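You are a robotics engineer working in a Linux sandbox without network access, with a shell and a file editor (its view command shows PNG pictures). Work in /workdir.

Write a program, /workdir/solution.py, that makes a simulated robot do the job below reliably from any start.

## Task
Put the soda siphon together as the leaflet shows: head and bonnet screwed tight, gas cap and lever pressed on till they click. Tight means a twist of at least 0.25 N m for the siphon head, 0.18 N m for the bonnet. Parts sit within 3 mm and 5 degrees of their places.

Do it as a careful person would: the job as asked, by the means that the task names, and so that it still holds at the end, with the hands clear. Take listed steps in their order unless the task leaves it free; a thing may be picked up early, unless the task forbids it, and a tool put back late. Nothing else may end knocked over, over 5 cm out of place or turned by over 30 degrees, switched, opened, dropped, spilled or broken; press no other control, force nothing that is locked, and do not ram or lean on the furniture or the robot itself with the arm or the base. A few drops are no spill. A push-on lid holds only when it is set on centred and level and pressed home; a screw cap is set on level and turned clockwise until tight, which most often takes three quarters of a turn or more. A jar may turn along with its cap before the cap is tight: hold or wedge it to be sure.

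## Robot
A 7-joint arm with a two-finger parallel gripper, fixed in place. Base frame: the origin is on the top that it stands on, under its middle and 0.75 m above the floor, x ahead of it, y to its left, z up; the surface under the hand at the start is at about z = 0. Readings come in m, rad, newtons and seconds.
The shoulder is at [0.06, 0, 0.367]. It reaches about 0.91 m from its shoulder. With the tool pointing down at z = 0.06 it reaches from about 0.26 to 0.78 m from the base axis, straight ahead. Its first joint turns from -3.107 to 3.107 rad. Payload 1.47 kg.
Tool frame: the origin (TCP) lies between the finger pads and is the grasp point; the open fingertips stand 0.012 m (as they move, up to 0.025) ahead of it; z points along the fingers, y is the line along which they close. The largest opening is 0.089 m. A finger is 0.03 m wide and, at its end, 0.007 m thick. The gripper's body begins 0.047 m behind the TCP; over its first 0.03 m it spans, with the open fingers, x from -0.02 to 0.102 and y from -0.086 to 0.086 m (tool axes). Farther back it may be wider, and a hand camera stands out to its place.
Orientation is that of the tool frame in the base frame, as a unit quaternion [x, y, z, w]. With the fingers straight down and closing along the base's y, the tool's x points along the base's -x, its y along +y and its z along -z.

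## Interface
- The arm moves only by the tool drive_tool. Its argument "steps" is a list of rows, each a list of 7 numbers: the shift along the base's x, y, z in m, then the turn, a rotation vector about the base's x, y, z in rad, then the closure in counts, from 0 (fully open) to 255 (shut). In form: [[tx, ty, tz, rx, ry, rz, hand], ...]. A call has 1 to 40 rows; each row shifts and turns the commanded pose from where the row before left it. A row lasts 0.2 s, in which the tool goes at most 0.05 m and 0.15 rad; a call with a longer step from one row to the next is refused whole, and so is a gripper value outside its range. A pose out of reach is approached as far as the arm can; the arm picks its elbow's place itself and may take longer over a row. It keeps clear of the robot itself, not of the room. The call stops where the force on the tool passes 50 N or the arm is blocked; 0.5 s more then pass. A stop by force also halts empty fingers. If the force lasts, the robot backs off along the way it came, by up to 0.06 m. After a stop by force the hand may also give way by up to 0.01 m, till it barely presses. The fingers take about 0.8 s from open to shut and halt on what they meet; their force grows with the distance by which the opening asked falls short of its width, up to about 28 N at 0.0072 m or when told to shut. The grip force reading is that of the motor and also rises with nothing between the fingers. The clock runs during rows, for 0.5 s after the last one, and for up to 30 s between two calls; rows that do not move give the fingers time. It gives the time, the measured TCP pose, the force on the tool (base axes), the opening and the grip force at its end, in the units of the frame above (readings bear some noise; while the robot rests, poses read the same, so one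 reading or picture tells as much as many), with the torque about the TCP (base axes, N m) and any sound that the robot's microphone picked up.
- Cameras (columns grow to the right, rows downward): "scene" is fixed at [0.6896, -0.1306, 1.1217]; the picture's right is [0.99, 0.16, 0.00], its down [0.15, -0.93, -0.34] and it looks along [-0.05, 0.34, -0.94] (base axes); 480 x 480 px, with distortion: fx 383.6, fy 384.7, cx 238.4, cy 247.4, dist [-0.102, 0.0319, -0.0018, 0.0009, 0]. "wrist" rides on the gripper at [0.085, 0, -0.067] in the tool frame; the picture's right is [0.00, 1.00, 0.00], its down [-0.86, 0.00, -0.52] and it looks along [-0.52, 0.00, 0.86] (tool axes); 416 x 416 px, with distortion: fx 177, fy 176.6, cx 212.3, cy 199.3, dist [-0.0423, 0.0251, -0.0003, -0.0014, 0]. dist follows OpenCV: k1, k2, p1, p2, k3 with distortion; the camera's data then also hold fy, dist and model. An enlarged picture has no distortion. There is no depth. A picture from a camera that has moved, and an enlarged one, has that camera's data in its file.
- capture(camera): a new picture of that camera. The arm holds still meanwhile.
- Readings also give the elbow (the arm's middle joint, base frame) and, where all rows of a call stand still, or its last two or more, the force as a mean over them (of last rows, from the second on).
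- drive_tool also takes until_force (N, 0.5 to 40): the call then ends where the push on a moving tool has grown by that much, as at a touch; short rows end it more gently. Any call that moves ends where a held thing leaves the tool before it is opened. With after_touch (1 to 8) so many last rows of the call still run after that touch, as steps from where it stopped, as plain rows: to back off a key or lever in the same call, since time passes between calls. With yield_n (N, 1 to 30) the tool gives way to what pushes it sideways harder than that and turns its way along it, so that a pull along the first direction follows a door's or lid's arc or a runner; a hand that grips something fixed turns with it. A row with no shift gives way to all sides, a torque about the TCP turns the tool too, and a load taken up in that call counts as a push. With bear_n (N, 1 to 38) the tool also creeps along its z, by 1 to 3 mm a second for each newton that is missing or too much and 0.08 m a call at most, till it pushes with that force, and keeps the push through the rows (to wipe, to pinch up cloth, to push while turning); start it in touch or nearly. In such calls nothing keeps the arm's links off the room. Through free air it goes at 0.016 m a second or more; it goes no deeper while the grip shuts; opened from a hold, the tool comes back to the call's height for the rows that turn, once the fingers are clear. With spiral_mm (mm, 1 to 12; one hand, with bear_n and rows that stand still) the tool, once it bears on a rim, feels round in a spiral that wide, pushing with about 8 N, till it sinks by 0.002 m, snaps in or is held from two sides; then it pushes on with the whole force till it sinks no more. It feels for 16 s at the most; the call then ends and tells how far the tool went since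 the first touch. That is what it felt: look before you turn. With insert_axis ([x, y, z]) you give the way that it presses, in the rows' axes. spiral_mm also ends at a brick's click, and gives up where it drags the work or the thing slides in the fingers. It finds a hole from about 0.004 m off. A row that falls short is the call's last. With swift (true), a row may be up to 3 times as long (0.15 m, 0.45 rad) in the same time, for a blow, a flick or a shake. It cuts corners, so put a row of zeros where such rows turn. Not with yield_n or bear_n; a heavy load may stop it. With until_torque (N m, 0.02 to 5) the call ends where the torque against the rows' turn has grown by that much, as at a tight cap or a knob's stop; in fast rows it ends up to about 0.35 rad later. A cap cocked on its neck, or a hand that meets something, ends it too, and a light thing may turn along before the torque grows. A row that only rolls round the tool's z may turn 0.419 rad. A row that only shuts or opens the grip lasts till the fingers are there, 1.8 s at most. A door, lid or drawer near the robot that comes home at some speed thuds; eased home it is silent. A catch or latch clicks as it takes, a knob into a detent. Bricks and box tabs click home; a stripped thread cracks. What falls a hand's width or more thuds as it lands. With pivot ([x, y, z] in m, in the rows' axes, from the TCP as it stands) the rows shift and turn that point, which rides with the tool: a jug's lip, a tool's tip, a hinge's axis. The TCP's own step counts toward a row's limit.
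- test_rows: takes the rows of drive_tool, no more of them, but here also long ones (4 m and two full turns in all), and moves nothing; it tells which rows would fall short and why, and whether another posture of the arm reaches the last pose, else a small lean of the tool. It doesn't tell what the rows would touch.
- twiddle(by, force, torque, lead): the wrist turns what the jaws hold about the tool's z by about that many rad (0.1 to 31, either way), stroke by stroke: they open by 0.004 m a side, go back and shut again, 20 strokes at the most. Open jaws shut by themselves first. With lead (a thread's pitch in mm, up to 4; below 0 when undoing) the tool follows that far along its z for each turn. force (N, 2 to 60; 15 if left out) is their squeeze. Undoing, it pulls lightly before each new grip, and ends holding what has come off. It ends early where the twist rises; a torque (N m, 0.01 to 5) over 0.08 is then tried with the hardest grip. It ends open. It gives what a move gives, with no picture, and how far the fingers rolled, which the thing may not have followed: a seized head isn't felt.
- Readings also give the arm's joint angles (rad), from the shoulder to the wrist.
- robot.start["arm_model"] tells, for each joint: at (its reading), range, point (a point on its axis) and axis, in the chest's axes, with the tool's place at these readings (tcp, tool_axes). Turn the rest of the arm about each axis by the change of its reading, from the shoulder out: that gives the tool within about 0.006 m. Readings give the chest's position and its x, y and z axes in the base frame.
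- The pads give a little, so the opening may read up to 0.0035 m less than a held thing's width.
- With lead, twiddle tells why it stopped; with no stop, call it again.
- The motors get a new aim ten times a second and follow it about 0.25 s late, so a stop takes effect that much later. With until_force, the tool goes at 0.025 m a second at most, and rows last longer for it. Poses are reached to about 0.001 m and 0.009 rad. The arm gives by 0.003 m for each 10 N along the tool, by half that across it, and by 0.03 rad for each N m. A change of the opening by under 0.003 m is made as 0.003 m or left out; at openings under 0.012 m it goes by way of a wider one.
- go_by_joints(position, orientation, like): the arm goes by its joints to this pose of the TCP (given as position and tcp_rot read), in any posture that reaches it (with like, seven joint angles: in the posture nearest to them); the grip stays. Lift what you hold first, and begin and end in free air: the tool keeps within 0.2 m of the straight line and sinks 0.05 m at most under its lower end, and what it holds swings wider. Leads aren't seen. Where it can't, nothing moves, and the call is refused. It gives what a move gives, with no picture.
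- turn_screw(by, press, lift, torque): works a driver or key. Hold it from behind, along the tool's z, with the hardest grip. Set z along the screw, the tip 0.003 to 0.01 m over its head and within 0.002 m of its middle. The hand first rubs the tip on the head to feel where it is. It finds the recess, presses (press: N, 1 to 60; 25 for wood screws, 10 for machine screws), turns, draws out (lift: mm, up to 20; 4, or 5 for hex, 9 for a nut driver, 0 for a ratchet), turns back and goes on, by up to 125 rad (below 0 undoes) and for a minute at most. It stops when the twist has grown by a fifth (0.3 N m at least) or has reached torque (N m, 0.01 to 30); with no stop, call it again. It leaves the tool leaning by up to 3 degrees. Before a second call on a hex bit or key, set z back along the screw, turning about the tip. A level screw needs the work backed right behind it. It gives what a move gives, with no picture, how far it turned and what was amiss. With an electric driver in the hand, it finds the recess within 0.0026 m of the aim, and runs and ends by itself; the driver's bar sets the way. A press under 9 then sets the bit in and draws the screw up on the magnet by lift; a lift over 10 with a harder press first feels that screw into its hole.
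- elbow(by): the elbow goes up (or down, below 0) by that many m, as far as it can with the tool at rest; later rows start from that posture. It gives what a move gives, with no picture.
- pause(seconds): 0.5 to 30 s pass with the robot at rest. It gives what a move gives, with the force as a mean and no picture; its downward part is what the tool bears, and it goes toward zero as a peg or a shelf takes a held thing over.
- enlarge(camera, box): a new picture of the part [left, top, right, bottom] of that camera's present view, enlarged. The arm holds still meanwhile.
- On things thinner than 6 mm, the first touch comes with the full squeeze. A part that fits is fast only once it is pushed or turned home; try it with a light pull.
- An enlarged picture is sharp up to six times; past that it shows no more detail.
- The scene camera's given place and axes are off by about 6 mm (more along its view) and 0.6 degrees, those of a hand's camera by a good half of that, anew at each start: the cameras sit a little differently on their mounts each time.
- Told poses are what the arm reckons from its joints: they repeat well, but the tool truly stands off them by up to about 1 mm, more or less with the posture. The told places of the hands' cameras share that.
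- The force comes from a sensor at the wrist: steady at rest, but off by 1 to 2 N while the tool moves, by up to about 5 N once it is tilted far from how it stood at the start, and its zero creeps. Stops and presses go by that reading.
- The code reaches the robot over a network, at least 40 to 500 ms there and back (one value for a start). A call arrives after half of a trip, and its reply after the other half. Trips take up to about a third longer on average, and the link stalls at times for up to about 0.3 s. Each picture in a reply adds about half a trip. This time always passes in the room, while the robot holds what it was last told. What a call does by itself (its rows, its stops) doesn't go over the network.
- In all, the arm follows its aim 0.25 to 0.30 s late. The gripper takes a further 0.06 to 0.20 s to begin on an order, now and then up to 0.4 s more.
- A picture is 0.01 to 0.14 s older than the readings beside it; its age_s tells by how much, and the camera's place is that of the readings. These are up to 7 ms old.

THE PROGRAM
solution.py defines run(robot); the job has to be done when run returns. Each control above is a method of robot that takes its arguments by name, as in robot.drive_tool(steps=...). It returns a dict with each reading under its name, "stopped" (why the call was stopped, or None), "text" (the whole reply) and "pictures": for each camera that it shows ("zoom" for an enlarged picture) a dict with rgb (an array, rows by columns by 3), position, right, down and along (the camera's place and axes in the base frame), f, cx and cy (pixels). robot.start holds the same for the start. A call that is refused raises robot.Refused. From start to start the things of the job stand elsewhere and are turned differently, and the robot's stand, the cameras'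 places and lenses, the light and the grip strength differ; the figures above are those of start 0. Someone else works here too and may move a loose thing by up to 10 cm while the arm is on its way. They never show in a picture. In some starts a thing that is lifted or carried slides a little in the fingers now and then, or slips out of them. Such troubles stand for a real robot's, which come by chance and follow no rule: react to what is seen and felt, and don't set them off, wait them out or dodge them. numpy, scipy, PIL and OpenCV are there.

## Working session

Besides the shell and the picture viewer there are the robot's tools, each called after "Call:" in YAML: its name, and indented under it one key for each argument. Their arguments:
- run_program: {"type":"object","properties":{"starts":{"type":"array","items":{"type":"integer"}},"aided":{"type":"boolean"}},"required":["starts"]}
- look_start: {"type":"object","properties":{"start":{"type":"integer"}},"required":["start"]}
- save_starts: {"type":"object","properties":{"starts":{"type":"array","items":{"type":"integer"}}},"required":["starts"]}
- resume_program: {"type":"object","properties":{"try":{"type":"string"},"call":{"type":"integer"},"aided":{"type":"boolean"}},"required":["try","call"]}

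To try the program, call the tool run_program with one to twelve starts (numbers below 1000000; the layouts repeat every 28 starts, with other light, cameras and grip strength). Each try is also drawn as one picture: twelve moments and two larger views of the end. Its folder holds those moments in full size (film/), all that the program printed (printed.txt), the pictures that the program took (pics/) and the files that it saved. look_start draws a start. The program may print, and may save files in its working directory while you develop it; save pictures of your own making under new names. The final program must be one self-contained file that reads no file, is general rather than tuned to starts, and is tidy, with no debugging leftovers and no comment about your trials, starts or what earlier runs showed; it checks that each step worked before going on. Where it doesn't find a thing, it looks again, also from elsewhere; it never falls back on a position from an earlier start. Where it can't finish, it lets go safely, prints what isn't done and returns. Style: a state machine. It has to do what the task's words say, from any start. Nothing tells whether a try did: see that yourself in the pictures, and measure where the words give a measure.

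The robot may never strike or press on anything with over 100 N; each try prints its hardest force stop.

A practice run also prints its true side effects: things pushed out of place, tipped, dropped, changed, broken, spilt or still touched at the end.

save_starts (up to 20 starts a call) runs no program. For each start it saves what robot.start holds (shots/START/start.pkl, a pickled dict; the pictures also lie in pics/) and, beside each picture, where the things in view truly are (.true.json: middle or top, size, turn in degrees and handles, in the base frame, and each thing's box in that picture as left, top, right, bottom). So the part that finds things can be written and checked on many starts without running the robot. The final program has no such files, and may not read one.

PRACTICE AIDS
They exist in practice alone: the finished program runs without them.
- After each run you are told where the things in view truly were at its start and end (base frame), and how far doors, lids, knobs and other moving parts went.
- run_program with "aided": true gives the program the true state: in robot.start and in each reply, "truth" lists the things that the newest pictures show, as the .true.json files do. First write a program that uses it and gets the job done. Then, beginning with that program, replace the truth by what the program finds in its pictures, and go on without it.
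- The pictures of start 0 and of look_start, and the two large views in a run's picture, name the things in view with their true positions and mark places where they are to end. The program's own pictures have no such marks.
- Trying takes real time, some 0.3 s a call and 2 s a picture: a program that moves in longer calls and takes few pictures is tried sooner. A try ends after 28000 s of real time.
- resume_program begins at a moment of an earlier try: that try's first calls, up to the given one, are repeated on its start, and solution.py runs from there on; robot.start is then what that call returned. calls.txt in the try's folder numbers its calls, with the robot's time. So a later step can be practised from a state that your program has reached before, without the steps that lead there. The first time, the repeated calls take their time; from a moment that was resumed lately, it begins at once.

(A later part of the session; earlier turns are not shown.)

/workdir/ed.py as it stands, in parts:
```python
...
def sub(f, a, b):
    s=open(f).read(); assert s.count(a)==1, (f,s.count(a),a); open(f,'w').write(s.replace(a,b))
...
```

```bash
cd /workdir && cat src/f_job.py
```

```text
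# ----------------------------------------------------------------------------- the job

class State(Enum):
    FIND_BOTTLE = auto()
    MEASURE_BOTTLE = auto()
    SURVEY = auto()
    PREPARE = auto()
    LOCATE = auto()
    PLAN = auto()
    PICK = auto()
    SET_DOWN = auto()
    PLACE = auto()
    TAMP = auto()
    SCREW = auto()
    PRESS = auto()
    LET_GO = auto()
    CHECK = auto()
    RECOVER = auto()
    STOP = auto()


@dataclass
class Thread:
    push: float     # N with which the part is held on its thread
    twist: float    # N m at which the turning ends
    hop: float      # mm by which the open fingers rise over the part's arms to turn back


@dataclass
class Step:
    """One picture of the leaflet. Heights are those of the part's underside, in millimetres."""
    part: Thing
    base: Thing         # what it is centred on
    seat: float         # where it sits in the end
    rim: float          # where it can first meet something
    started: float      # below this it has found its way on
    deepest: float      # it is lowered no farther
    force: float        # N with which it is set on
    finish: State = State.LET_GO
    offset: float = 0   # from the axis, along the head's gas arm
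    inside: bool = False
    funnel: bool = False    # its mouth is narrow and chamfered, and a firm touch would tilt it
    thread: Thread = None

    def next_aim(self, touches):
        """The likeliest untried way in, from the aims and heights of the touches so far."""
        slope, spacing = (0.9, 0.5 * MM) if self.funnel else (0, 1.25 * MM)
        aims = ground_grid((0, 0), 3 * MM, 0.15 * MM, 0).reshape(-1, 3)
        apart = np.linalg.norm((aims[:, None] - touches)[..., :2], axis=2)
        misfit = len(touches) * np.var(touches[:, 2] - slope * apart, axis=1) / (0.4 * MM) ** 2
        cost = misfit + (np.linalg.norm(aims, axis=1) / (1.2 * MM)) ** 2
        return aims[np.where(apart.min(axis=1) > spacing, cost, np.inf).argmin()]


STEPS = (
    Step(RISER, BORE, 21, 171, 24.5, 16, 3, inside=True),
    Step(SEAL, RISER, 174, 187, 178.5, 172, 2.5, State.TAMP),
    Step(HEAD, BORE, 154.8, 187, 167, 157, 3, State.SCREW, thread=Thread(5, 0.40, 44)),
    Step(SPRING, HEAD, 191, 209, 200, 197, 2.5, inside=True),
    Step(PIN, SPRING, 199, 213, 202.5, 196, 2.5, inside=True),
    Step(BONNET, HEAD, 199, 219, 206.5, 198, 7, State.SCREW, thread=Thread(9, 0.28, 1)),
    Step(CAP, HEAD, 181, 191.5, 185.5, 179, 2.5, State.PRESS, offset=38, funnel=True),
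    Step(LEVER, HEAD, 216, 226, 220.5, 214, 9, State.PRESS),
)
TILES = [(left, 70, left + 160, 230) for left in (0, 128, 256)]
ANYWHERE = [(np.array([(-0.4, -1), (1.2, -1), (1.2, 1), (-0.4, 1)]), UNKNOWN_HEIGHT)]
HARDEST_PUSH = 45
TRIES = 20


class Job:
    """The state machine: each state is the method of its name and returns the next state."""

    def __init__(self, robot):
        self.arm, self.refused = Arm(robot), robot.Refused
        self.table, self.bore, self.neck_views = None, None, []
        self.todo = list(STEPS)
        self.early = None       # parts to fetch before the siphon stands in their way
        self.installed = {}     # poses of the parts on the siphon
        self.doubted = []       # parts, and poses of theirs that have led to a setback
        self.move = None
        self.held = None        # pose of the part in the tool frame
        self.fast = False       # whether the part has been felt to be home
        self.setbacks, self.effort, self.resume = 0, 0, None

    def run(self):
        state = State.FIND_BOTTLE
        while state is not State.STOP:
            try:
                state = getattr(self, state.name.lower())()
            except (Setback, self.refused) as trouble:
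                print(f"{self.part.name}, {state.name}: {trouble}")
                self.setbacks, self.resume = self.setbacks + 1, getattr(trouble, "then", None)
                state = State.RECOVER if self.setbacks < TRIES + 4 else State.STOP
        if self.todo:
            print("Not done:", ", ".join(step.part.name for step in self.todo))
        else:
            print("The siphon is put together.")

    # -- what is known

    @property
    def step(self):
        return self.todo[0]

    @property
    def part(self):
        return self.early[0] if self.early else self.step.part

    @property
    def carried(self):
        return self.arm.pose @ self.held

    def space(self, without=None):
        return Space(self.table.prisms(without), self.table.wall) if self.table else Space(ANYWHERE)

    def seat(self):
        """The pose in which the step's part is to end."""
        step = self.step
        base = self.installed.get(step.base, shift(self.bore))
        return at_height(base @ shift(X * step.offset * MM), step.seat * MM)

    def install(self, part, pose):
        """Notes a part as standing straight on its seat, under its gripped section."""
        seat = next(step.seat for step in STEPS if step.part is part) * MM
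        pose = shift(placed(pose, UP * part.grip * MM)) @ turn(UP * heading(pose[:3, 0]))
        self.installed[part] = self.table.parts[part] = at_height(pose, seat)

    def close_ups(self, point, radius, height, count=3):
        screens = self.space(without=self.part)
        return self.arm.look_round(point, height, count, self.space(), screens,
                                   lambda: [self.arm.close_up(point, radius)])

    def sweep(self, point):
        return self.arm.look_round(point, 0.42, 4, self.space(), Space([]),
                                   lambda: [self.arm.picture(tile) for tile in TILES])

    # -- finding things

    def find_bottle(self):
        arm, overviews = self.arm, []
        side = np.copysign(0.5 + 0.25 * (self.setbacks % 3), arm.pose[1, 3])
        for azimuth in np.linspace(side, -side, 2 + self.setbacks):
            position = arm.chain.shoulder * (1, 1, 0) + 0.32 * level(azimuth) + 0.45 * UP
            arm.travel(looking(position, 0.6 * azimuth, 0.2), self.space())
            overviews.append(arm.picture((58, 10, 358, 310)))
        arm.eye.learn_tint(overviews)
        for spot in bottle_spots(overviews):
            self.neck_views = self.close_ups(spot, 0.04, 0.42, 4)
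            self.bore = calibrate(arm.eye, self.neck_views, spot)
            if self.bore is not None:
                return State.MEASURE_BOTTLE
        raise Setback("the bottle is not to be seen", State.FIND_BOTTLE)

    def measure_bottle(self):
        """Refines the neck's place and the camera's mounting from close by."""
        self.table = Table(self.sweep(self.bore), self.bore)
        views = self.neck_views + self.close_ups(self.bore, 0.035, 0.23, 4)
        self.bore = calibrate(self.arm.eye, views, self.bore)
        if self.bore is None:
            raise Setback("the views of the bottle's neck do not agree", State.FIND_BOTTLE)
        return State.SURVEY

    def survey(self):
        """Maps the table; for a part that does not show clearly, looks again from other places."""
        parts = [step.part for step in self.todo if step.part not in self.installed]
        stations = [pose[:3, 3] for part, pose in self.doubted if part is self.part][-1:]
        stations += [self.bore + 0.25 * level(self.setbacks + side * np.pi / 2)
                     for side in range(4)]
        for station in (self.bore, *stations):
            views = self.sweep(station)
            if station is self.bore:
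                self.table = Table(views, self.bore)
                self.table.parts.update(self.installed)
            else:
                self.table.map_room(views)
            self.table.search(parts, views, self.doubted)
            if self.setbacks % 2:
                self.table.search([self.part], views, self.doubted, leaning=True)
            if self.part in self.table.parts and self.part not in self.table.unsure:
                break
        if self.part in self.table.parts:
            return State.PREPARE if self.early is None else State.LOCATE
        self.doubted.clear()
        self.setbacks += 2
        raise Setback("it is not to be seen", State.SURVEY)

    def prepare(self):
        """Sees which parts the finished siphon would put out of reach."""
        table, siphon = self.table, prisms_of(SIPHON.pieces, at_height(shift(self.bore), 0))
        self.early = [part for part in (SPRING, PIN, BONNET, CAP, LEVER) if part in table.parts
                      and not Planner(part, table, self.arm.chain, siphon).fetch(table.parts[part])]
        return State.LOCATE

    def locate(self):
        """Measures the part's pose from three sides."""
        part, table = self.part, self.table
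        if part not in table.parts:
            return State.SURVEY
        guess = table.parts[part]
        spot, radius = showing(part, guess)
        views = self.close_ups(spot, radius + 0.012, 0.2 + spot[2] / 2)
        if racked(part, guess):
            score, pose = racked_riser(guess, views)
        else:
            spot, belief = table.below(spot), partial(trust, part, self.doubted, 1)
            measure = partial(recognise, part, table.in_sight(spot, views), spot,
                              part.size / 3 + 0.01, belief)
            score, pose = measure()
            if score < 0.5:
                score, pose = max((score, pose), measure(leaning=True), key=first)
        if score < 0.25:
            raise Setback("it is not where it was seen", State.SURVEY)
        table.enter(part, pose)
        return State.PLAN

    # -- handling a part

    def plan(self):
        """Chooses a grip and where to take the part with it."""
        part, step = self.part, self.step
        if self.effort > 2 * TRIES:
            raise Setback("moving it about leads nowhere")
        if part is LEVER and BONNET in self.installed:
            self.install(PIN, self.installed.get(LEVER, self.seat()))   # the bonnet centres it
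        pose, planner = self.table.parts[part], Planner(part, self.table, self.arm.chain)
        if self.early:
            self.move = planner.fetch(pose)
            if self.move is None:
                self.early.pop(0)
                return State.LOCATE
        elif part in self.installed:
            self.move = next(planner.moves(pose, [pose], True, 0), None)
        else:
            seat = at_height(self.seat(), max(step.deepest, step.seat) * MM)
            yaws = [0] if part is LEVER else np.arange(12) * np.pi / 6
            goals = [seat @ turn(UP * yaw) for yaw in yaws]
            self.move = planner.plan(pose, goals, np.pi / 2 + 0.01 if step.inside else 0)
            if self.move is None and (aside := planner.fetch(pose)):
                self.move, self.effort = aside, self.effort + 5
        if self.move is None:
            raise Setback("there is no way to take it",
                          State.CHECK if part in self.installed else State.SURVEY)
        self.effort += 1
        return State.PICK

    def pick(self):
        arm, part, move, space = self.arm, self.part, self.move, self.space()
        pose = self.table.parts[part]
        arm.travel(space.hover(pose @ move.grip, opened_from(move.width).whole), space)
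        if part in self.installed:
            self.take(pose)
            return State.SCREW if self.step.thread else State.PRESS
        self.last_look(pose)
        self.take(pose)
        return State.PLACE if move.final else State.SET_DOWN

    def last_look(self, pose):
        """Makes sure from above the part that it has not been moved meanwhile."""
        arm, part = self.arm, self.part
        spot, radius = showing(part, pose)
        if arm.awkwardness(arm.pose, spot, self.space(without=part)) < 0.8:
            view = arm.close_up(spot, radius)
            seen, support = fit(part, pose, [view], (3 * MM, 3 * MM, 0.3 * MM, 0.005, 0.005, 0.1),
                                3 * MM, POST_HEIGHT if racked(part, pose) else -1)
            aside = np.cross(placed(seen - pose, part.middle), view.pose[:3, 2])
            if support < 0.3 or np.linalg.norm(aside) > 4.5 * MM:
                raise Setback("it has been moved")

    def take(self, pose, gap=GAP):
        """Comes straight down and grips the part, which is at this pose."""
        arm, width, tool = self.arm, self.move.width, pose @ self.move.grip
        arm.jaws(width + gap)
        arm.come_over(tool)
        arm.settle(at_height(tool, arm.pose[2, 3]))
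        arm.go(tool, 0.005, until_force=5)
        arm.settle(tool)
        arm.tare()
        arm.grip(max(width - self.part.squeeze * MM, 0))
        if not self.holding() or arm.opening > width + 3 * MM:
            raise Setback(f"the fingers shut to {arm.opening / MM:.1f} mm")
        held = inverse(arm.pose) @ pose
        self.held = shift(Y * (inverse(self.move.grip) - held)[1, 3]) @ held

    def holding(self):
        """Whether something keeps the fingers apart; the soft seal hardly does, but is heard."""
        arm = self.arm
        return "left the tool" not in arm.news and (
            "thud" not in arm.news if self.part is SEAL
            else arm.opening > (arm.asked + self.move.width) / 2 - 0.3 * MM)

    def carry(self, goal):
        """Brings the part over the goal and sees how it sits in the fingers by then."""
        arm, space = self.arm, self.space(without=self.part)
        load = placed(self.held, self.part.corners)
        arm.come_out(load)
        above = space.hover(arm.pose, arm.bulk(load))
        arm.go(at_height(arm.pose, above[2, 3]), 0.02)
        arm.cross(above)
        arm.travel(space.hover(goal @ inverse(self.held), arm.bulk(load)), space, load)
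        if not self.holding():
            raise Setback("it has slipped out of the fingers")
        self.regard()

    def regard(self):
        """Corrects the part's pose in the hand; it can only slide and swing between the pads."""
        arm, part, guess = self.arm, self.part, self.carried
        view = arm.close_up(placed(guess, part.middle), 1.2 * part.size + 0.008)
        across = arm.pose[:3, 1]
        along = level(heading(across) - np.pi / 2)
        doubt = (0.4 * MM, 0.2 * MM, 0.7 * MM, 0.002, 0.04 if part is RISER else 0.006,
                 0.002 if part.round or lean(guess) > 0.3 else 0.1)
        sightings = []
        for slide in (0, 3, 6, 9):
            pose, support = fit(part, raised(guess, -slide * MM), [view], doubt, 2 * MM,
                                axes=np.array([along, across, np.cross(along, across)]).T,
                                centre=placed(arm.pose, UP * 0.02))
            sightings.append((support - 0.3 * (slide > 0), pose))
        support, pose = max(sightings, key=first)
        if support > 0.4:
            self.held = inverse(arm.pose) @ pose

    def set_down(self):
        """Sets the part on a spot of the table, from where it can be taken anew."""
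        arm, part, goal = self.arm, self.part, self.move.goal
        self.carry(goal)
        tool = goal @ inverse(self.held)
        arm.come_over(tool, placed(self.held, part.corners))
        if not arm.glide(raised(tool, 6 * MM), 0.005, until_force=4):
            arm.settle(raised(tool, 6 * MM))
            arm.glide(raised(tool, -6 * MM), 0.002, until_force=2.5)
        if goal is not self.table.parts[part]:
            self.table.parts[part], self.early = goal, self.early[1:]
        self.release()
        return State.LOCATE

    def release(self):
        self.held = None
        self.arm.jaws(self.move.width + GAP)
        self.arm.withdraw(self.space())

    def place(self):
        """Lowers the part into its place; where it lands on a rim, feels for the way nearby."""
        arm, step, goal = self.arm, self.step, self.move.goal
        if step.thread:
            goal = goal @ turn(UP * (arm.chain.solve(goal @ self.move.grip)[6] + TWIST_LIMIT))
        self.carry(goal)
        gripped = placed(self.held, UP * step.part.grip * MM)
        aim, touches, pace = np.zeros(3), [], MM if step.funnel else 2 * MM
        for _ in range(16):
            over, down = (at_height(shift(aim) @ goal, height * MM) @ inverse(self.held)
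                          for height in (step.rim + 4, step.deepest))
            arm.glide(over, 0.005, until_force=step.force + 2)
            if self.carried[2, 3] > (step.rim + 8) * MM:
                raise Setback("it meets something high above its place")
            arm.settle(over, gripped, 0.4 * MM)
            arm.tare()
            for push in (step.force, 1.6 * step.force):
                arm.glide(at_height(arm.pose, down[2, 3]), pace, until_force=push)
                if not self.holding():
                    raise Setback("it has slipped out of the fingers")
                if self.carried[2, 3] < step.started * MM:
                    self.install(step.part, self.carried)
                    self.fast = step.finish is State.LET_GO
                    return step.finish
                if self.carried[2, 3] > (step.rim - 1.5) * MM:
                    break
            touches.append(aim + UP * self.carried[2, 3])
            aim = step.next_aim(np.array(touches))
        raise Setback("it does not go on")

    # -- bringing a part home

    def touch_top(self, opening):
        """Lets go of the part and sets the fingertips on it; tells how high it stands proud."""
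        arm = self.arm
        top = self.step.seat * MM + self.part.corners[:, 2].max() + fingertip(opening)
        over = at_height(frame(arm.pose[:3, :3], self.seat()[:3, 3]), top + 0.015)
        self.held = None
        arm.jaws(self.move.width + GAP)
        arm.go(at_height(arm.pose, over[2, 3]), 0.01)
        arm.jaws(opening)
        arm.settle(over)
        arm.tare()
        arm.glide(at_height(arm.pose, top - 6 * MM), 0.002, until_force=5)
        return arm.pose[2, 3] - top

    def tamp(self):
        """Lets the seal spring back to round, then pushes it down."""
        self.fast = abs(self.touch_top(0.017)) < 3 * MM
        return State.LET_GO

    def screw(self):
        """Turns clockwise, stroke by stroke, until a fresh push meets the twist at once."""
        arm, thread = self.arm, self.step.thread
        for _ in range(14):
            start, pivot = arm.joints[6], (self.carried - arm.pose)[:3, 3] * (1, 1, 0)
            stopped = arm.roll(max(TWIST_LIMIT - start, 0), 0.05, pivot=pivot.tolist(),
                               bear_n=thread.push, until_torque=thread.twist)
            if "torque" not in str(stopped):
                self.regrip()
            elif arm.joints[6] - start < 0.4:
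                self.fast = True
                return State.LET_GO
        raise Setback("it does not get tight")

    def regrip(self):
        """Takes a new grip, turned back as far as the part's shape and the wrist allow."""
        arm, part, twist = self.arm, self.part, self.arm.joints[6]
        back = twist + TWIST_LIMIT if part.round else np.pi * (twist > 0.2)
        pose = at_height(self.seat(), self.carried[2, 3]) @ turn(
            UP * (heading(self.carried[:3, 0]) - heading(self.seat()[:3, 0]) + back))
        self.install(part, self.carried)
        self.held = None
        arm.jaws(self.move.width + 2 * GAP)
        arm.go(raised(arm.pose, self.step.thread.hop * MM))
        arm.roll(-back, 0.4)
        self.take(pose, 2 * GAP)

    def press(self):
        """Pushes harder and harder, along a line that does not tip the bottle, until it clicks.

        The cap is pushed on its top, unless it stands so high that it must be askew. The lever
        is held by its post, which keeps it from turning, while the fingertips bear on its cup.
        """
        arm, slant = self.arm, self.seat()[:3, 0] * self.step.offset / 250
        if self.part is CAP:
            if self.touch_top(0.003) > 5 * MM:
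                return State.LET_GO
        elif abs(askew := turn_between(self.seat(), self.carried)[2]) > 0.03:
            arm.roll(askew, 0.03, until_torque=0.15)
        lowest = arm.pose[2, 3] - 6 * MM
        for _ in range(25):
            self.fast = self.fast or "snap" in arm.news or "click" in arm.news
            if self.fast or arm.force[2] > HARDEST_PUSH or arm.pose[2, 3] < lowest:
                break
            arm.bear(HARDEST_PUSH + 1, slant)
        for _ in range(12):
            if arm.force[2] > 2:
                arm.bear(0, slant)
        return State.LET_GO

    def let_go(self):
        if self.held is None:
            self.arm.withdraw(self.space())
        else:
            self.install(self.part, self.carried)
            self.release()
        return State.CHECK

    def check(self):
        """Sees from three sides whether the part sits in its place."""
        step, part, installed = self.step, self.part, self.installed
        views = self.close_ups(placed(installed[part], UP * part.grip * MM),
                               0.075 if HEAD in installed else 0.035, 0.27)
        if HEAD in installed and part is not HEAD:
            self.install(HEAD, seated(HEAD, installed[HEAD], views)[0])
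        pose, support = seated(part, installed[part], views, step.rim * MM if step.inside else -1,
                               any_way_round=not part.round)
        missing = support < 0.3 or pose[2, 3] < (step.seat - 4) * MM
        if missing and (step.finish is State.LET_GO or not self.fast):
            del installed[part], self.table.parts[part]
            raise Setback("it is not in its place", State.SURVEY)
        self.install(part, pose)
        off = at_height(installed[part], pose[2, 3])[:3, 3] - self.seat()[:3, 3]
        askew = part is LEVER and abs(turn_between(self.seat(), pose)[2]) > np.radians(4)
        if not self.fast or askew or np.linalg.norm(off) > 2.7 * MM:
            perched = not self.fast and pose[2, 3] > step.started * MM
            if perched or step.finish not in (State.SCREW, State.PRESS):
                self.table.parts[part] = at_height(installed.pop(part), pose[2, 3])
                self.early = [part]
            raise Setback(f"it is not home; off by {np.round(off / MM, 1)} mm", State.PLAN)
        self.todo.pop(0)
        self.setbacks, self.effort, self.doubted = 0, 0, []
        return State.LOCATE if self.todo else State.STOP

    def recover(self):
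        """Puts back what the hand holds, gets clear, and begins the step anew or gives up."""
        arm, part = self.arm, self.part
        loose = self.table is not None and part in self.table.parts and part not in self.installed
        if loose and self.held is not None and not self.holding():
            self.resume = State.SURVEY
            if self.move.final and flat_distance(self.carried[:3, 3], self.seat()[:3, 3]) < 0.01:
                self.install(part, self.carried)
                self.fast, self.resume = self.step.finish is State.LET_GO, State.CHECK
        elif loose and self.held is not None:
            if self.setbacks < TRIES + 2:
                if not self.move.final:
                    arm.chain.barred.append(self.move.goal @ self.move.grip)
                self.move.goal = self.table.parts[part]
                self.doubted.append((part, self.move.goal))
                return State.SET_DOWN
            arm.glide(at_height(arm.pose, 0), 0.005, until_force=3)
        elif loose:
            self.doubted.append((part, self.table.parts[part]))
        if arm.asked < WIDEST:
            self.release()
        if self.setbacks >= TRIES:
            return State.STOP
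        if self.resume:
            return self.resume
        if self.early is None:
            return State.FIND_BOTTLE
        return State.CHECK if part in self.installed else State.LOCATE


def run(robot):
    Job(robot).run()
```

```bash
cd /workdir && sed -i 's/        for _ in range(16):\n            over, down/XX/' src/f_job.py && python3 - <<'E'
from ed import *
sub(F,"""        for _ in range(16):
            over, down""","""        for _ in range(24):
            over, down""")
E
cat build.sh; ./build.sh dev; md5sum solution.py; cat src/z_dev.py | head -140
```

```text
#!/bin/bash
# ./build.sh [dev [chaos]]
cd /workdir; if [ "$1" = dev ]; then cat src/[a-z]_*.py > solution.py; echo "_CHAOS = ${2:-0}" >> solution.py; else cat src/[a-y]_*.py > solution.py; fi
python3 -m py_compile solution.py && wc -l solution.py
2025 solution.py
19c66bc2f3366554e5281854f7db7c1c  solution.py


# ============================================================ development hooks (not in the final file)
import pickle as _pickle, time as _time
np.set_printoptions(precision=1, suppress=True, linewidth=170)
_truth, _log, _out, _print = {}, [], [], print
def print(*a, **k):
    _out.append(' '.join(map(str, a)))
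    if _OFFLINE: _print(*a)
_OFFLINE = False
def _true(part):
    t = _truth.get(part.name)
    if t is None: return None
    c=np.array(t['centre']); yaw=np.radians(t['yaw']+90)
    if part is HEAD and t['tilt']>45:
        ax=level(np.radians(t['yaw']-90)); Xd=-np.cross(UP,ax)*np.cos(.19)+UP*np.sin(.19)
        R=np.array([Xd,np.cross(ax,Xd),ax]).T; return frame(R,c-R@[-.01,0,.027])
    R=turn(UP*yaw)
    if t['tilt']>45: R=R@turn(Y*np.radians(-t['tilt']))
    off={'siphon head':[-.01,0,.027],'soda lever':[.018,0,.0205]}.get(part.name,[0,0,part.middle[2]])
    return frame(R[:3,:3],c-R[:3,:3]@off)
def _cmp(part, pose):
    tp = _true(part)
    if tp is None or pose is None: return ''
    d = (placed(pose, part.middle) - placed(tp, part.middle)) * 1000
    s = f'err {d} lean {np.degrees(lean(pose)):.1f}/{_truth[part.name]["tilt"]}'
    if not part.round: s += f' yaw {np.degrees(turn_between(tp, pose)[2]):.1f}'
    return s
class _Proxy:
    def __init__(s, robot): s.r, s.start, s.Refused, s.n, s.t = robot, robot.start, robot.Refused, 0, 0
    def __getattr__(s, name):
        def call(**k):
            try: r = getattr(s.r, name)(**k)
            except s.Refused as e:
                _log.append((name, k, ('refused', str(e)))); s.n += 1; print(f'      refused {name} {e}'); raise
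            s.n += 1; s.t = r.get('time', s.t)
            for t in r.get('truth', []) or []: _truth[t['name']] = t
            _log.append((name, k, {**r, 'pictures': {c: {a: b for a, b in p.items() if a != 'rgb'} for c, p in r.get('pictures', {}).items()}}))
            if r.get('heard'): print(f'      heard {r["heard"]} at call {s.n}')
            if s.fuse and name != 'enlarge':
                s.fuse -= 1
                if not s.fuse: return s.drop()
            return r
        return call
    fuse = 0
    def drop(s):
        arm = _JOB[0].arm; s.fuse = 0
        print(f'    CHAOS drop at {arm.pose[:3, 3] * 1000}')
        s.drive_tool(steps=[[0] * 6 + [255 * (1 - (_JOB[0].move.width + .004) / WIDEST)]] * 6)
        r = s.drive_tool(steps=[[0] * 6 + [min(255, 255 * (1 - arm.asked / WIDEST))]] * 4)
        return dict(r, stopped='the held thing left the tool')
_fit, _recognise, _fits = fit, recognise, []
def fit(thing, guess, views, *a, **k):
    r = _fit(thing, guess, views, *a, **k); _fits.append((thing, guess, r)); return r
def recognise(thing, *a, **k):
    r = _recognise(thing, *a, **k); _fits.append((thing, None, (r[1], r[0]))); return r
def _wrap(cls, name, after):
    f = getattr(cls, name)
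    def g(self, *a, **k):
        _fits.clear(); r = None
        try: r = f(self, *a, **k); return r
        finally:
            try: after(self, r, *a)
            except Exception as e: print('dev', name, repr(e))
    setattr(cls, name, g)
def _state(name):
    f = getattr(Job, name)
    def g(self):
        print(f'[{self.arm.robot.n} t={self.arm.robot.t:.0f}] {name} {self.part.name}', flush=True)
        if _time.process_time() > 4000: raise RuntimeError('cpu watchdog')
        return f(self)
    setattr(Job, name, g)
def _tilt(p): return round(np.degrees(np.pi - lean(p)))
def _last(j, what):
    if _fits:
        th, guess, (pose, sup) = _fits[-1]
        print(f'    {what} sup {sup:.2f}', '' if guess is None else f'moved {(placed(pose, th.middle) - placed(guess, th.middle)) * 1000}', _cmp(th, pose))
def _regard(j, r):
    th, guess, _ = _fits[0]; pose = j.carried
    print(f'    held sups {[round(float(f[2][1]), 2) for f in _fits]} open {j.arm.opening * 1000:.1f} moved {(placed(pose, th.middle) - placed(guess, th.middle)) * 1000} before: {_cmp(th, guess)} after: {_cmp(th, pose)}')
def _check(j, r):
    for th, guess, (pose, sup) in [max((f for f in _fits if f[0] is t), key=lambda f: f[2][1]) for t in {f[0]: 0 for f in _fits}]: print(f'    check {th.name} sup {sup:.2f} moved {(placed(pose, th.middle) - placed(guess, th.middle)) * 1000} yaw {np.degrees(turn_between(guess, pose)[2]):.1f}', _cmp(th, pose))
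def _survey(j, r):
    print('    ' + ' | '.join(f'{p.name} ' + (f'{placed(j.table.parts[p], p.middle)[:2] * 1000} ' + (f'e{flat_distance(placed(j.table.parts[p], p.middle), placed(_true(p), p.middle)) * 1000:.0f}' if p.name in _truth else '') if p in j.table.parts else 'NONE') for p in (s.part for s in j.todo)))
_wrap(Job, 'survey', _survey)
_wrap(Job, 'measure_bottle', lambda j, r: print('    bore', j.bore * 1000, _truth.get('siphon bottle', {}).get('centre'), 'mount', j.arm.eye.mount_error * 1000))
_wrap(Job, 'prepare', lambda j, r: print('    early', [p.name for p in j.early]))
def _located(j, r):
    seen = [f for f in _fits if f[1] is None]
    if seen: _fits.append(max(seen, key=lambda f: f[2][1]))
    _last(j, 'located' + ' leaning' * bool(len(seen) > 1 and seen[1][2][1] > seen[0][2][1]))
_wrap(Job, 'locate', _located)
_wrap(Job, 'last_look', lambda j, r, *a: _last(j, 'pre-grasp'))
_wrap(Job, 'regard', _regard)
_wrap(Job, 'check', _check)
_wrap(Job, 'plan', lambda j, r: j.move and print(f'    tilt {_tilt(j.table.parts[j.part] @ j.move.grip)}>{_tilt(j.move.goal @ j.move.grip)} width {j.move.width * 1000:.1f} final {j.move.final} goal {j.move.goal[:3, 3] * 1000}'))
_wrap(Job, 'take', lambda j, r, *a: print(f'    grip {j.arm.opening * 1000:.1f} {j.arm.state["grip_force"]} F {j.arm.force}'))
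_JOB = []
def _z(): j = _JOB[0]; return '' if j.held is None else f'part z {j.carried[2, 3] * 1000:.1f}'
_glide, _drive = Arm.glide, Arm.drive
def _g(self, goal, pace=0.04, **o):
    r = _glide(self, goal, pace, **o)
    if o and (r or pace <= .002): print(f'    touch {bool(r)} {_z()} tool {self.pose[:3, 3] * 1000} F {self.force}')
    return r
Arm.glide = _g
_wrap(Arm, 'bear', lambda a, r, *x: x[0] and print(f'    bear F {a.force} {_z()} open {a.opening * 1000:.1f}'))
_wrap(Arm, 'roll', lambda a, r, *x: x[0] > 0 and print(f'    roll {x[0]:.2f} q7 {a.joints[6]} {_z()} F {a.force} T {a.state["ft_torque"]} {(r or "")[:60]}'))
for _s in State:
    if _s is not State.STOP: _state(_s.name.lower())
_CHAOS, _dropped, _carry = 0, [], Job.carry
def _c(j, goal):
    p = j.arm.robot
    if _dropped.count(j.part) < 1 and _rng.random() < _CHAOS: _dropped.append(j.part); p.fuse = int(_rng.integers(1, 5))
    _carry(j, goal)
    if p.fuse: j.arm.note(p.drop()); raise Setback('it has slipped out of the fingers')
Job.carry = _c
def run(robot):
    global _rng; _rng = np.random.default_rng(int(robot.start['pictures']['wrist']['rgb'].sum()))
    proxy = _Proxy(robot); job = Job(proxy); _JOB.append(job); t0 = _time.process_time()
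    try:
        import signal
        def _late(*a): raise RuntimeError('watchdog')
        signal.signal(signal.SIGALRM, _late); signal.alarm(9000)
    except Exception as e: print('no watchdog', e)
    try: job.run()
    finally:
        print(f'calls {proxy.n} t={proxy.t:.0f} cpu {_time.process_time() - t0:.0f}')
        if not _OFFLINE:
            _pickle.dump((robot.start, _log), open('log.pkl', 'wb')); open('dev.txt', 'w').write('\n'.join(_out) + '\n')
            _print('\n'.join(l[:110] for l in _out if l[0] not in ' ['))
```

```bash
cd /workdir && cat src/d_arm.py
```

```text
# ----------------------------------------------------------------------------- the arm

WIDEST = 0.0888
HEADROOM = 0.025        # kept under the hand and its load on the way
ELBOW_ROOM = 0.15       # kept between the tool and the wall on the way
DUCK = 0.012            # over a grip, at which the fingers go in under the shelf
STIFFNESS = 1600        # of the arm and the siphon together when pressing down, in N/m
TWIST_LIMIT = 2.85      # how far the last joint is turned either way


def fingertip(opening):
    """How far the fingertips stand ahead of the tool's origin."""
    return np.interp(opening, (0, 0.02, 0.03, 0.05, 0.07, WIDEST),
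                     (0.0246, 0.0256, 0.0252, 0.0232, 0.0189, 0.0126))


@lru_cache(maxsize=None)
class Hand:
    """The room that the hand takes, in the tool frame, between two openings in millimetres."""

    def __init__(self, narrow, wide):
        short, long = np.sort(fingertip(np.array([narrow, wide]) * MM)) / MM
        near, far = narrow / 2, wide / 2
        fingers = [box(xs, side * np.array(ys), zs) for side in (1, -1) for xs, ys, zs in (
            ((-16, 16), (near, far + 7.5), (short - 39, long)),
            ((-8.5, 8.5), (near, far + 13), (short - 39, long - 8)),
            ((-14, 14), (near, far + 16), (short - 52, long - 39)))]
        links = [box((-14, 14), side * np.array([min(near, 12), outer]), zs) for side in (1, -1)
                 for outer, zs in ((far + 28, (short - 62, long - 50)),
                                   (min(far + 51, 87), (short - 85, long - 62)))]
        body = [*links,
                box((-25, 25), (-52, 52), (-80, -47)), box((-32, 32), (-52, 52), (-120, -80)),
                box((-38, 38), (-52, 52), (-190, -120)), box((-56, -32), (-30, 30), (-120, -82)),
                box((32, 85), (-14, 14), (-125, -92)), box((75, 110), (-22, 22), (-100, -66))]
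        self.boxes = np.array(fingers + body).reshape(-1, 8, 3)
        self.fingers = np.concatenate([skin(piece, 3 * MM) for piece in fingers])
        self.body = np.concatenate([skin(piece, 0.012) for piece in body])
        self.whole = np.concatenate([self.fingers[::4], self.body])
        self.tips = np.concatenate([piece[1] for piece in fingers])
        self.knobs = np.concatenate([piece[1] for piece in body])

    def contains(self, points):
        low, high = self.boxes.min(axis=1) - MM, self.boxes.max(axis=1) + MM
        return ((points[:, None] > low) & (points[:, None] < high)).all(axis=2).any()


def opened_from(width):
    """The room that the hand takes between this opening and its widest."""
    return Hand(round(width / MM), round(WIDEST / MM))


class Space:
    """Tells whether the hand and the arm stay clear of a set of obstacles."""

    def __init__(self, prisms, wall=NO_WALL):
        shelf, walls = prisms_of([SHELF], np.eye(4)), prisms_of(WALL.pieces, wall)
        self.wall, self.way = wall, Relief(prisms + shelf, 15 * MM)
        self.tight = Relief(prisms + walls, 1.5 * MM)
        self.roomy, self.body = (Relief(prisms + shelf + walls, margin * MM) for margin in (5, 8))

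    def admits(self, tool, hand):
        """Whether the hand can come down to the pose, straight or ducking in under the shelf."""
        def fits(pose):
            return (self.tight.clearance(placed(pose, hand.fingers)) > 1.2 * MM
                    and self.body.clearance(placed(pose, hand.body)) > 6 * MM)

        return (fits(tool) and from_shelf(placed(raised(tool, DUCK), hand.fingers)) > 5 * MM
                and fits(entry := drawn_back(tool, hand.fingers))
                and not overhung(placed(entry, hand.fingers)))

    def from_wall(self, points):
        return placed(inverse(self.wall), points)[..., 0].min()

    def passes(self, tool, points):
        return (self.way.clearance(placed(tool, points)) > HEADROOM - 5 * MM
                and self.from_wall(tool[:3, 3]) > ELBOW_ROOM - 0.02)

    def hover(self, tool, points):
        """The lowest pose above `tool`, and off the wall, from which it is safe to travel."""
        short = max(0, ELBOW_ROOM - self.from_wall(tool[:3, 3]))
        stretch = [shift(self.wall[:3, 0] * off) @ tool
                   for off in (*np.arange(0, short, 0.02), short)]
        headroom = min(self.way.clearance(placed(pose, points)) for pose in stretch)
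        return raised(stretch[-1], max(0, HEADROOM + 2 * MM - headroom))


class Chain:
    """The arm's kinematics."""
    NIMBLE = np.array([1, 1, 0.15, 1, 1, 1, 1])     # sparing the third joint keeps the elbow up
    UNDERSIDE = np.array([level(around) * np.cos(down) - UP * np.sin(down)
                          for around, down in product(np.arange(12) * np.pi / 6, (0, 0.6, 1.2))])

    def __init__(self, start):
        model, chest = start["arm_model"], np.array(start["chest position"])
        self.rest, self.limits = np.array(model["at"]), np.array(model["range"]) + (0.08, -0.08)
        self.points = np.array(model["point"]) + chest
        self.axes = np.array(model["axis"]) / np.linalg.norm(model["axis"], axis=1)[:, None]
        self.tool = frame(Rotation.from_matrix(np.transpose(model["tool_axes"])).as_matrix(),
                          model["tcp"] + chest)
        self.shoulder = self.points[1]
        self.barred = []    # tool poses to which the arm did not get

    def forward(self, joints):
        """The tool's pose, and a point on each joint's axis and its direction."""
        rotations = Rotation.from_rotvec(self.axes * (joints - self.rest)[:, None]).as_matrix()
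        link, points, axes = np.eye(4), np.empty((7, 3)), np.empty((7, 3))
        for i, (rotation, point) in enumerate(zip(rotations, self.points)):
            points[i], axes[i] = placed(link, point), link[:3, :3] @ self.axes[i]
            link = link @ frame(rotation, point - rotation @ point)
        return link @ self.tool, points, axes

    def solve(self, tool, joints=None):
        """Joint angles that reach the pose, or None."""
        if joints is None:
            azimuth = heading(placed(tool, -0.25 * UP) - self.shoulder)
            twist = wrapped(azimuth + np.pi / 2 - heading(-tool[:3, 1]))
            joints = np.array([azimuth, 0.2, 0, 1.6, 0, 1.0, twist])
        for _ in range(40):
            nimble = self.NIMBLE * (joints == np.clip(joints, *self.limits.T))
            joints = np.clip(joints, *self.limits.T)
            pose, points, axes = self.forward(joints)
            miss = np.r_[tool[:3, 3] - pose[:3, 3], 0.3 * turn_between(pose, tool)]
            if np.linalg.norm(miss) < 0.2 * MM:
                return joints
            slope = np.r_[np.cross(axes, pose[:3, 3] - points).T, 0.3 * axes.T] * nimble
            step = nimble * (slope.T @ np.linalg.solve(slope @ slope.T + 1e-4 * np.eye(6), miss))
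            joints = joints + step * min(1, 0.4 / np.abs(step).max())
        return None

    def clear(self, joints, space):
        """Whether the wrist and the forearm keep off the obstacles."""
        tool, points, axes = self.forward(joints)
        balls = [(placed(tool, -0.235 * UP), 0.045), (points[4], 0.068),
                 *((points[4] - axes[4] * back, 0.045) for back in np.arange(0.06, 0.3, 0.05))]
        skins = np.concatenate([centre + radius * self.UNDERSIDE for centre, radius in balls])
        return space.way.clearance(skins) > 0.015 and space.from_wall(skins) > 0.02

    def descends(self, top, tool, space):
        """Whether the tool can go straight down without a folded elbow or a flip of the wrist."""
        if any(np.abs(tool - other).max() < 0.1 for other in self.barred):
            return False
        joints, drop = None, top[2, 3] - tool[2, 3]
        for height in np.linspace(drop, 0, int(drop / 0.06) + 2):
            before, joints = joints, self.solve(raised(tool, height), joints)
            if (joints is None or joints[3] > 3.01 or abs(joints[6]) > TWIST_LIMIT
                    or not self.clear(joints, space)
                    or before is not None and abs(joints[4] - before[4]) > 0.35
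                    or abs(joints[5]) < 0.1 and abs(np.sin(joints[4])) > 0.4):
                return False
        return True

    def strain(self, tools):
        """Roughly how far the arm has to stretch for each pose; 1 is its full length."""
        wrists = tools[..., :3, 3] - 0.247 * tools[..., :3, 2] - self.shoulder
        along = (wrists * tools[..., :3, 2]).sum(axis=-1)
        across = np.sqrt(np.maximum((wrists ** 2).sum(axis=-1) - along ** 2, 0))
        return np.hypot(along, across - 0.076) / 0.645


class Arm:
    """Moves the robot and takes its pictures."""

    def __init__(self, robot):
        self.robot, self.state = robot, robot.start
        self.chain, self.eye = Chain(robot.start), Eye()
        self.lens = robot.start["pictures"]["wrist"]
        axes = np.array([self.lens["right"], self.lens["down"], self.lens["along"]]).T
        self.mount = inverse(self.pose) @ frame(axes, self.lens["position"])
        self.asked, self.unloaded = WIDEST, np.zeros(3)
        self.news = ""      # sounds and reasons for stops since the last grip

    @property
    def pose(self):
        return frame(Rotation.from_quat(self.state["tcp_rot"]).as_matrix(), self.state["position"])

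    @property
    def joints(self):
        return np.array(self.state["joint angles"])

    @property
    def force(self):
        """The force on the tool since it was last tared."""
        return self.state["contact_force"] - self.unloaded

    @property
    def opening(self):
        return self.state["opening"]

    def bulk(self, load=()):
        """Points on the hand as it is now, and on its load, in the tool frame."""
        opening = round(self.opening / MM)
        return np.concatenate([Hand(opening, opening).whole, np.reshape(load, (-1, 3))])

    def note(self, reply):
        self.state = reply
        self.news += f" {reply.get('heard')} {reply['stopped']}"
        return reply["stopped"]

    def drive(self, rows, **options):
        """Runs rows of shifts and turns; tells why they were stopped, if they were."""
        closure = float(np.clip(255 * (1 - self.asked / WIDEST), 0, 255))
        steps = [[*map(float, row), closure] for row in rows]
        for start in range(0, len(steps), 40):
            if self.note(self.robot.drive_tool(steps=steps[start:start + 40], **options)):
                break
        return self.state["stopped"]

    def glide(self, goal, pace=0.04, **options):
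        """A straight move, `pace` to a row; tells why it was stopped, if it was."""
        way = np.r_[goal[:3, 3] - self.pose[:3, 3], turn_between(self.pose, goal)]
        count = int(max(np.linalg.norm(way[:3]) / pace, np.linalg.norm(way[3:]) / 0.14)) + 1
        stopped = self.drive([way / count] * count, **options)
        left = np.linalg.norm((goal - self.pose)[:3, 3])
        if "out of reach" in self.state["text"] and left > 5 * MM:
            self.chain.barred.append(goal)
            raise Setback("the arm falls short")
        return stopped

    def go(self, goal, pace=0.04, **options):
        """A straight move that must not meet anything."""
        if self.glide(goal, pace, **options):
            raise Setback(f"a move was cut short ({self.state['stopped']})")

    def roll(self, angle, pace, **options):
        """Turns clockwise, seen from above."""
        count = int(abs(angle) / pace) + 1
        return self.drive([(0, 0, 0, 0, 0, -angle / count)] * count, **options)

    def settle(self, goal, point=np.zeros(3), within=0.75 * MM):
        """Corrects until a point of the tool frame is where the goal pose puts it."""
        for _ in range(5):
            miss = placed(goal, point) - placed(self.pose, point)
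            if np.hypot(*miss[:2]) < within and abs(miss[2]) < 0.8 * MM:
                return
            self.drive([(*np.clip(0.7 * miss, -0.01, 0.01), 0, 0, 0)])

    def tare(self):
        self.drive(np.zeros((2, 6)))
        self.unloaded = np.array(self.state["contact_force"])

    def bear(self, push, slant):
        """One short step toward pressing down with `push`, the force leaning by `slant`.

        The arm spreads outward as it presses, which the step makes up for.
        """
        force, outward = self.force, level(heading(self.pose[:3, 3] - self.chain.shoulder))
        rise = np.clip((force[2] - push) / STIFFNESS, -2 * MM, 5 * MM)
        aside = (0.15 * MM * (force - slant * force[2]) + 0.075 * rise * outward)[:2]
        self.drive([(*aside / 2, rise / 2, 0, 0, 0)] * 2 + [np.zeros(6)] * 2)

    def jaws(self, opening):
        if opening != self.asked:
            self.asked = opening
            self.drive([np.zeros(6)])

    def grip(self, opening):
        """Shuts the fingers and lets them come to rest; on a soft thing they overshoot at first."""
        self.jaws(opening)
        for _ in range(5):
            before = self.opening
            if not self.drive(np.zeros((2, 6))) and abs(self.opening - before) < 0.3 * MM:
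                break
        self.news = ""

    def cross(self, goal):
        """Goes sideways until the tool is over the goal."""
        if flat_distance(self.pose[:3, 3], goal[:3, 3]) > 5 * MM:
            self.go(at_height(goal, self.pose[2, 3]), 0.01, until_force=5)

    def come_over(self, tool, load=()):
        """Goes to straight above a pose, ducking in if that is under the shelf."""
        if overhung(placed(tool, self.bulk(load))):
            entry = drawn_back(tool, self.bulk(load))
            self.cross(entry)
            self.go(raised(entry, DUCK), 0.005, until_force=5)
        self.cross(tool)

    def come_out(self, load=()):
        """Backs out from under the shelf, if it is there."""
        if overhung(placed(self.pose, self.bulk(load))):
            self.go(raised(self.pose, DUCK), 0.005)
            self.cross(drawn_back(self.pose, self.bulk(load)))

    def withdraw(self, space):
        """Rises straight out of the clutter, leaves the wall and opens wide."""
        self.come_out()
        above = space.hover(self.pose, opened_from(self.opening).whole)
        if self.glide(at_height(self.pose, above[2, 3])):
            self.go(at_height(self.pose, above[2, 3]))
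        self.cross(above)
        self.jaws(WIDEST)

    def swing(self, start, end):
        """Goes by the joints, in stages too short for the robot to choose a way of its own."""
        slant = max(np.sin(lean(self.chain.forward(joints)[0])) for joints in (start, end))
        stages = int(np.abs((end - start) * (1, 1, 1, 1, 1, 1, slant)).max() / 0.6) + 1
        for joints in np.linspace(start, end, stages + 1)[1:]:
            pose = self.chain.forward(joints)[0]
            if self.note(self.robot.go_by_joints(
                    position=pose[:3, 3].tolist(), like=joints.tolist(),
                    orientation=Rotation.from_matrix(pose[:3, :3]).as_quat().tolist())):
                raise Setback(f"a move was cut short ({self.state['stopped']})")

    def travel(self, goal, space, load=()):
        """Goes up, across by the joints and down, no higher than the obstacles demand.

        Where no height will do, the shoulder tips back halfway, which arches the path.
        """
        bulk = self.bulk(load)

        def passable(start, end):
            line = np.linspace(start, end, int(np.abs(end - start).max() / 0.07) + 2)
            return all(space.passes(self.chain.forward(joints)[0], bulk)
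                       and self.chain.clear(joints, space) for joints in line)

        def levels(pose, seed):
            poses = [raised(space.hover(pose, bulk), lift) for lift in np.arange(0, 0.4, 0.04)]
            solved = [(pose, self.chain.solve(pose, seed)) for pose in poses]
            return [(pose, joints) for pose, joints in solved if joints is not None]

        ends = sorted(product(levels(self.pose, self.joints), levels(goal, None)),
                      key=lambda pair: pair[0][0][2, 3] + pair[1][0][2, 3])
        for arch, ((start, before), (end, after)) in product((0, 0.3, 0.6), ends):
            middle = (before + after) / 2 - arch * np.eye(7)[1]
            legs = [(before, middle), (middle, after)] if arch else [(before, after)]
            if all(passable(*leg) for leg in legs):
                if np.linalg.norm((start - self.pose)[:3, 3]) > 3 * MM:
                    self.go(start)
                for leg in legs:
                    self.swing(*leg)
                if end[2, 3] > goal[2, 3] + 3 * MM:
                    self.go(goal)
                return
        raise Setback("there is no clear way for the arm")

    def picture(self, region):
        reply = self.robot.enlarge(camera="wrist", box=[int(edge) for edge in region])
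        return View(reply["pictures"]["zoom"], self.eye)

    def close_up(self, point, radius):
        """An enlarged picture of the surroundings of a point."""
        lens, width = self.lens, self.lens["rgb"].shape[1]
        local = placed(inverse(self.pose @ self.mount), point)
        matrix = np.array([[lens["f"], 0, lens["cx"]], [0, lens["fy"], lens["cy"]], [0, 0, 1]])
        pixel = cv2.projectPoints(local[None], np.zeros(3), np.zeros(3), matrix,
                                  np.array(lens["dist"]))[0].ravel()
        half = int(np.clip(lens["f"] * radius / local[2], width / 12, width / 2))
        pixel = np.clip(pixel, half, width - half).astype(int)
        return self.picture([*(pixel - half), *(pixel + half)])

    def awkwardness(self, tool, point, space):
        """How poorly the camera would see a point with the hand open; over 1 if not at all."""
        camera = tool @ self.mount
        local = placed(inverse(camera), point)
        distance = np.linalg.norm(local)
        sight = camera[:3, 3] + np.outer(np.arange(0.05, distance - 0.015, 0.004) / distance,
                                         point - camera[:3, 3])
        hidden = (space.roomy.clearance(sight) < 0
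                  or opened_from(WIDEST).contains(placed(inverse(tool), sight)))
        return hidden + (1 - local[2] / distance) * 3.5

    def look_round(self, point, height, count, space, screens, shoot):
        """Pictures that `shoot` takes from evenly spaced sides of a point."""
        outward = (point - self.chain.shoulder) * (1, 1, 0)
        farthest = np.interp(height, (0.3, 0.42), (0.64, 0.58))
        position = (self.chain.shoulder * (1, 1, 0) + UP * height
                    + level(heading(outward)) * np.clip(np.linalg.norm(outward), 0.28, farthest))
        rounds = []
        for first_side in heading(outward) + np.arange(np.pi / 16, 2 * np.pi / count, np.pi / 8):
            sides = first_side + np.arange(count) * 2 * np.pi / count
            poses = [space.hover(looking(position, side), self.bulk()) for side in sides]
            stops = [(joints[6], pose) for pose in poses
                     if (joints := self.chain.solve(pose)) is not None
                     and self.chain.clear(joints, space)]
            cost = 3 * (count - len(stops)) + sum(
                self.awkwardness(pose, point, screens) + 3 * pose[2, 3] + 0.01 * twist ** 2
                for twist, pose in stops)
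            rounds.append((cost, sorted(stops, key=first, reverse=bool(self.joints[6] > 0))))
        views = []
        for _, pose in min(rounds, key=first)[1]:
            self.travel(pose, space)
            views += shoot()
        return views
```

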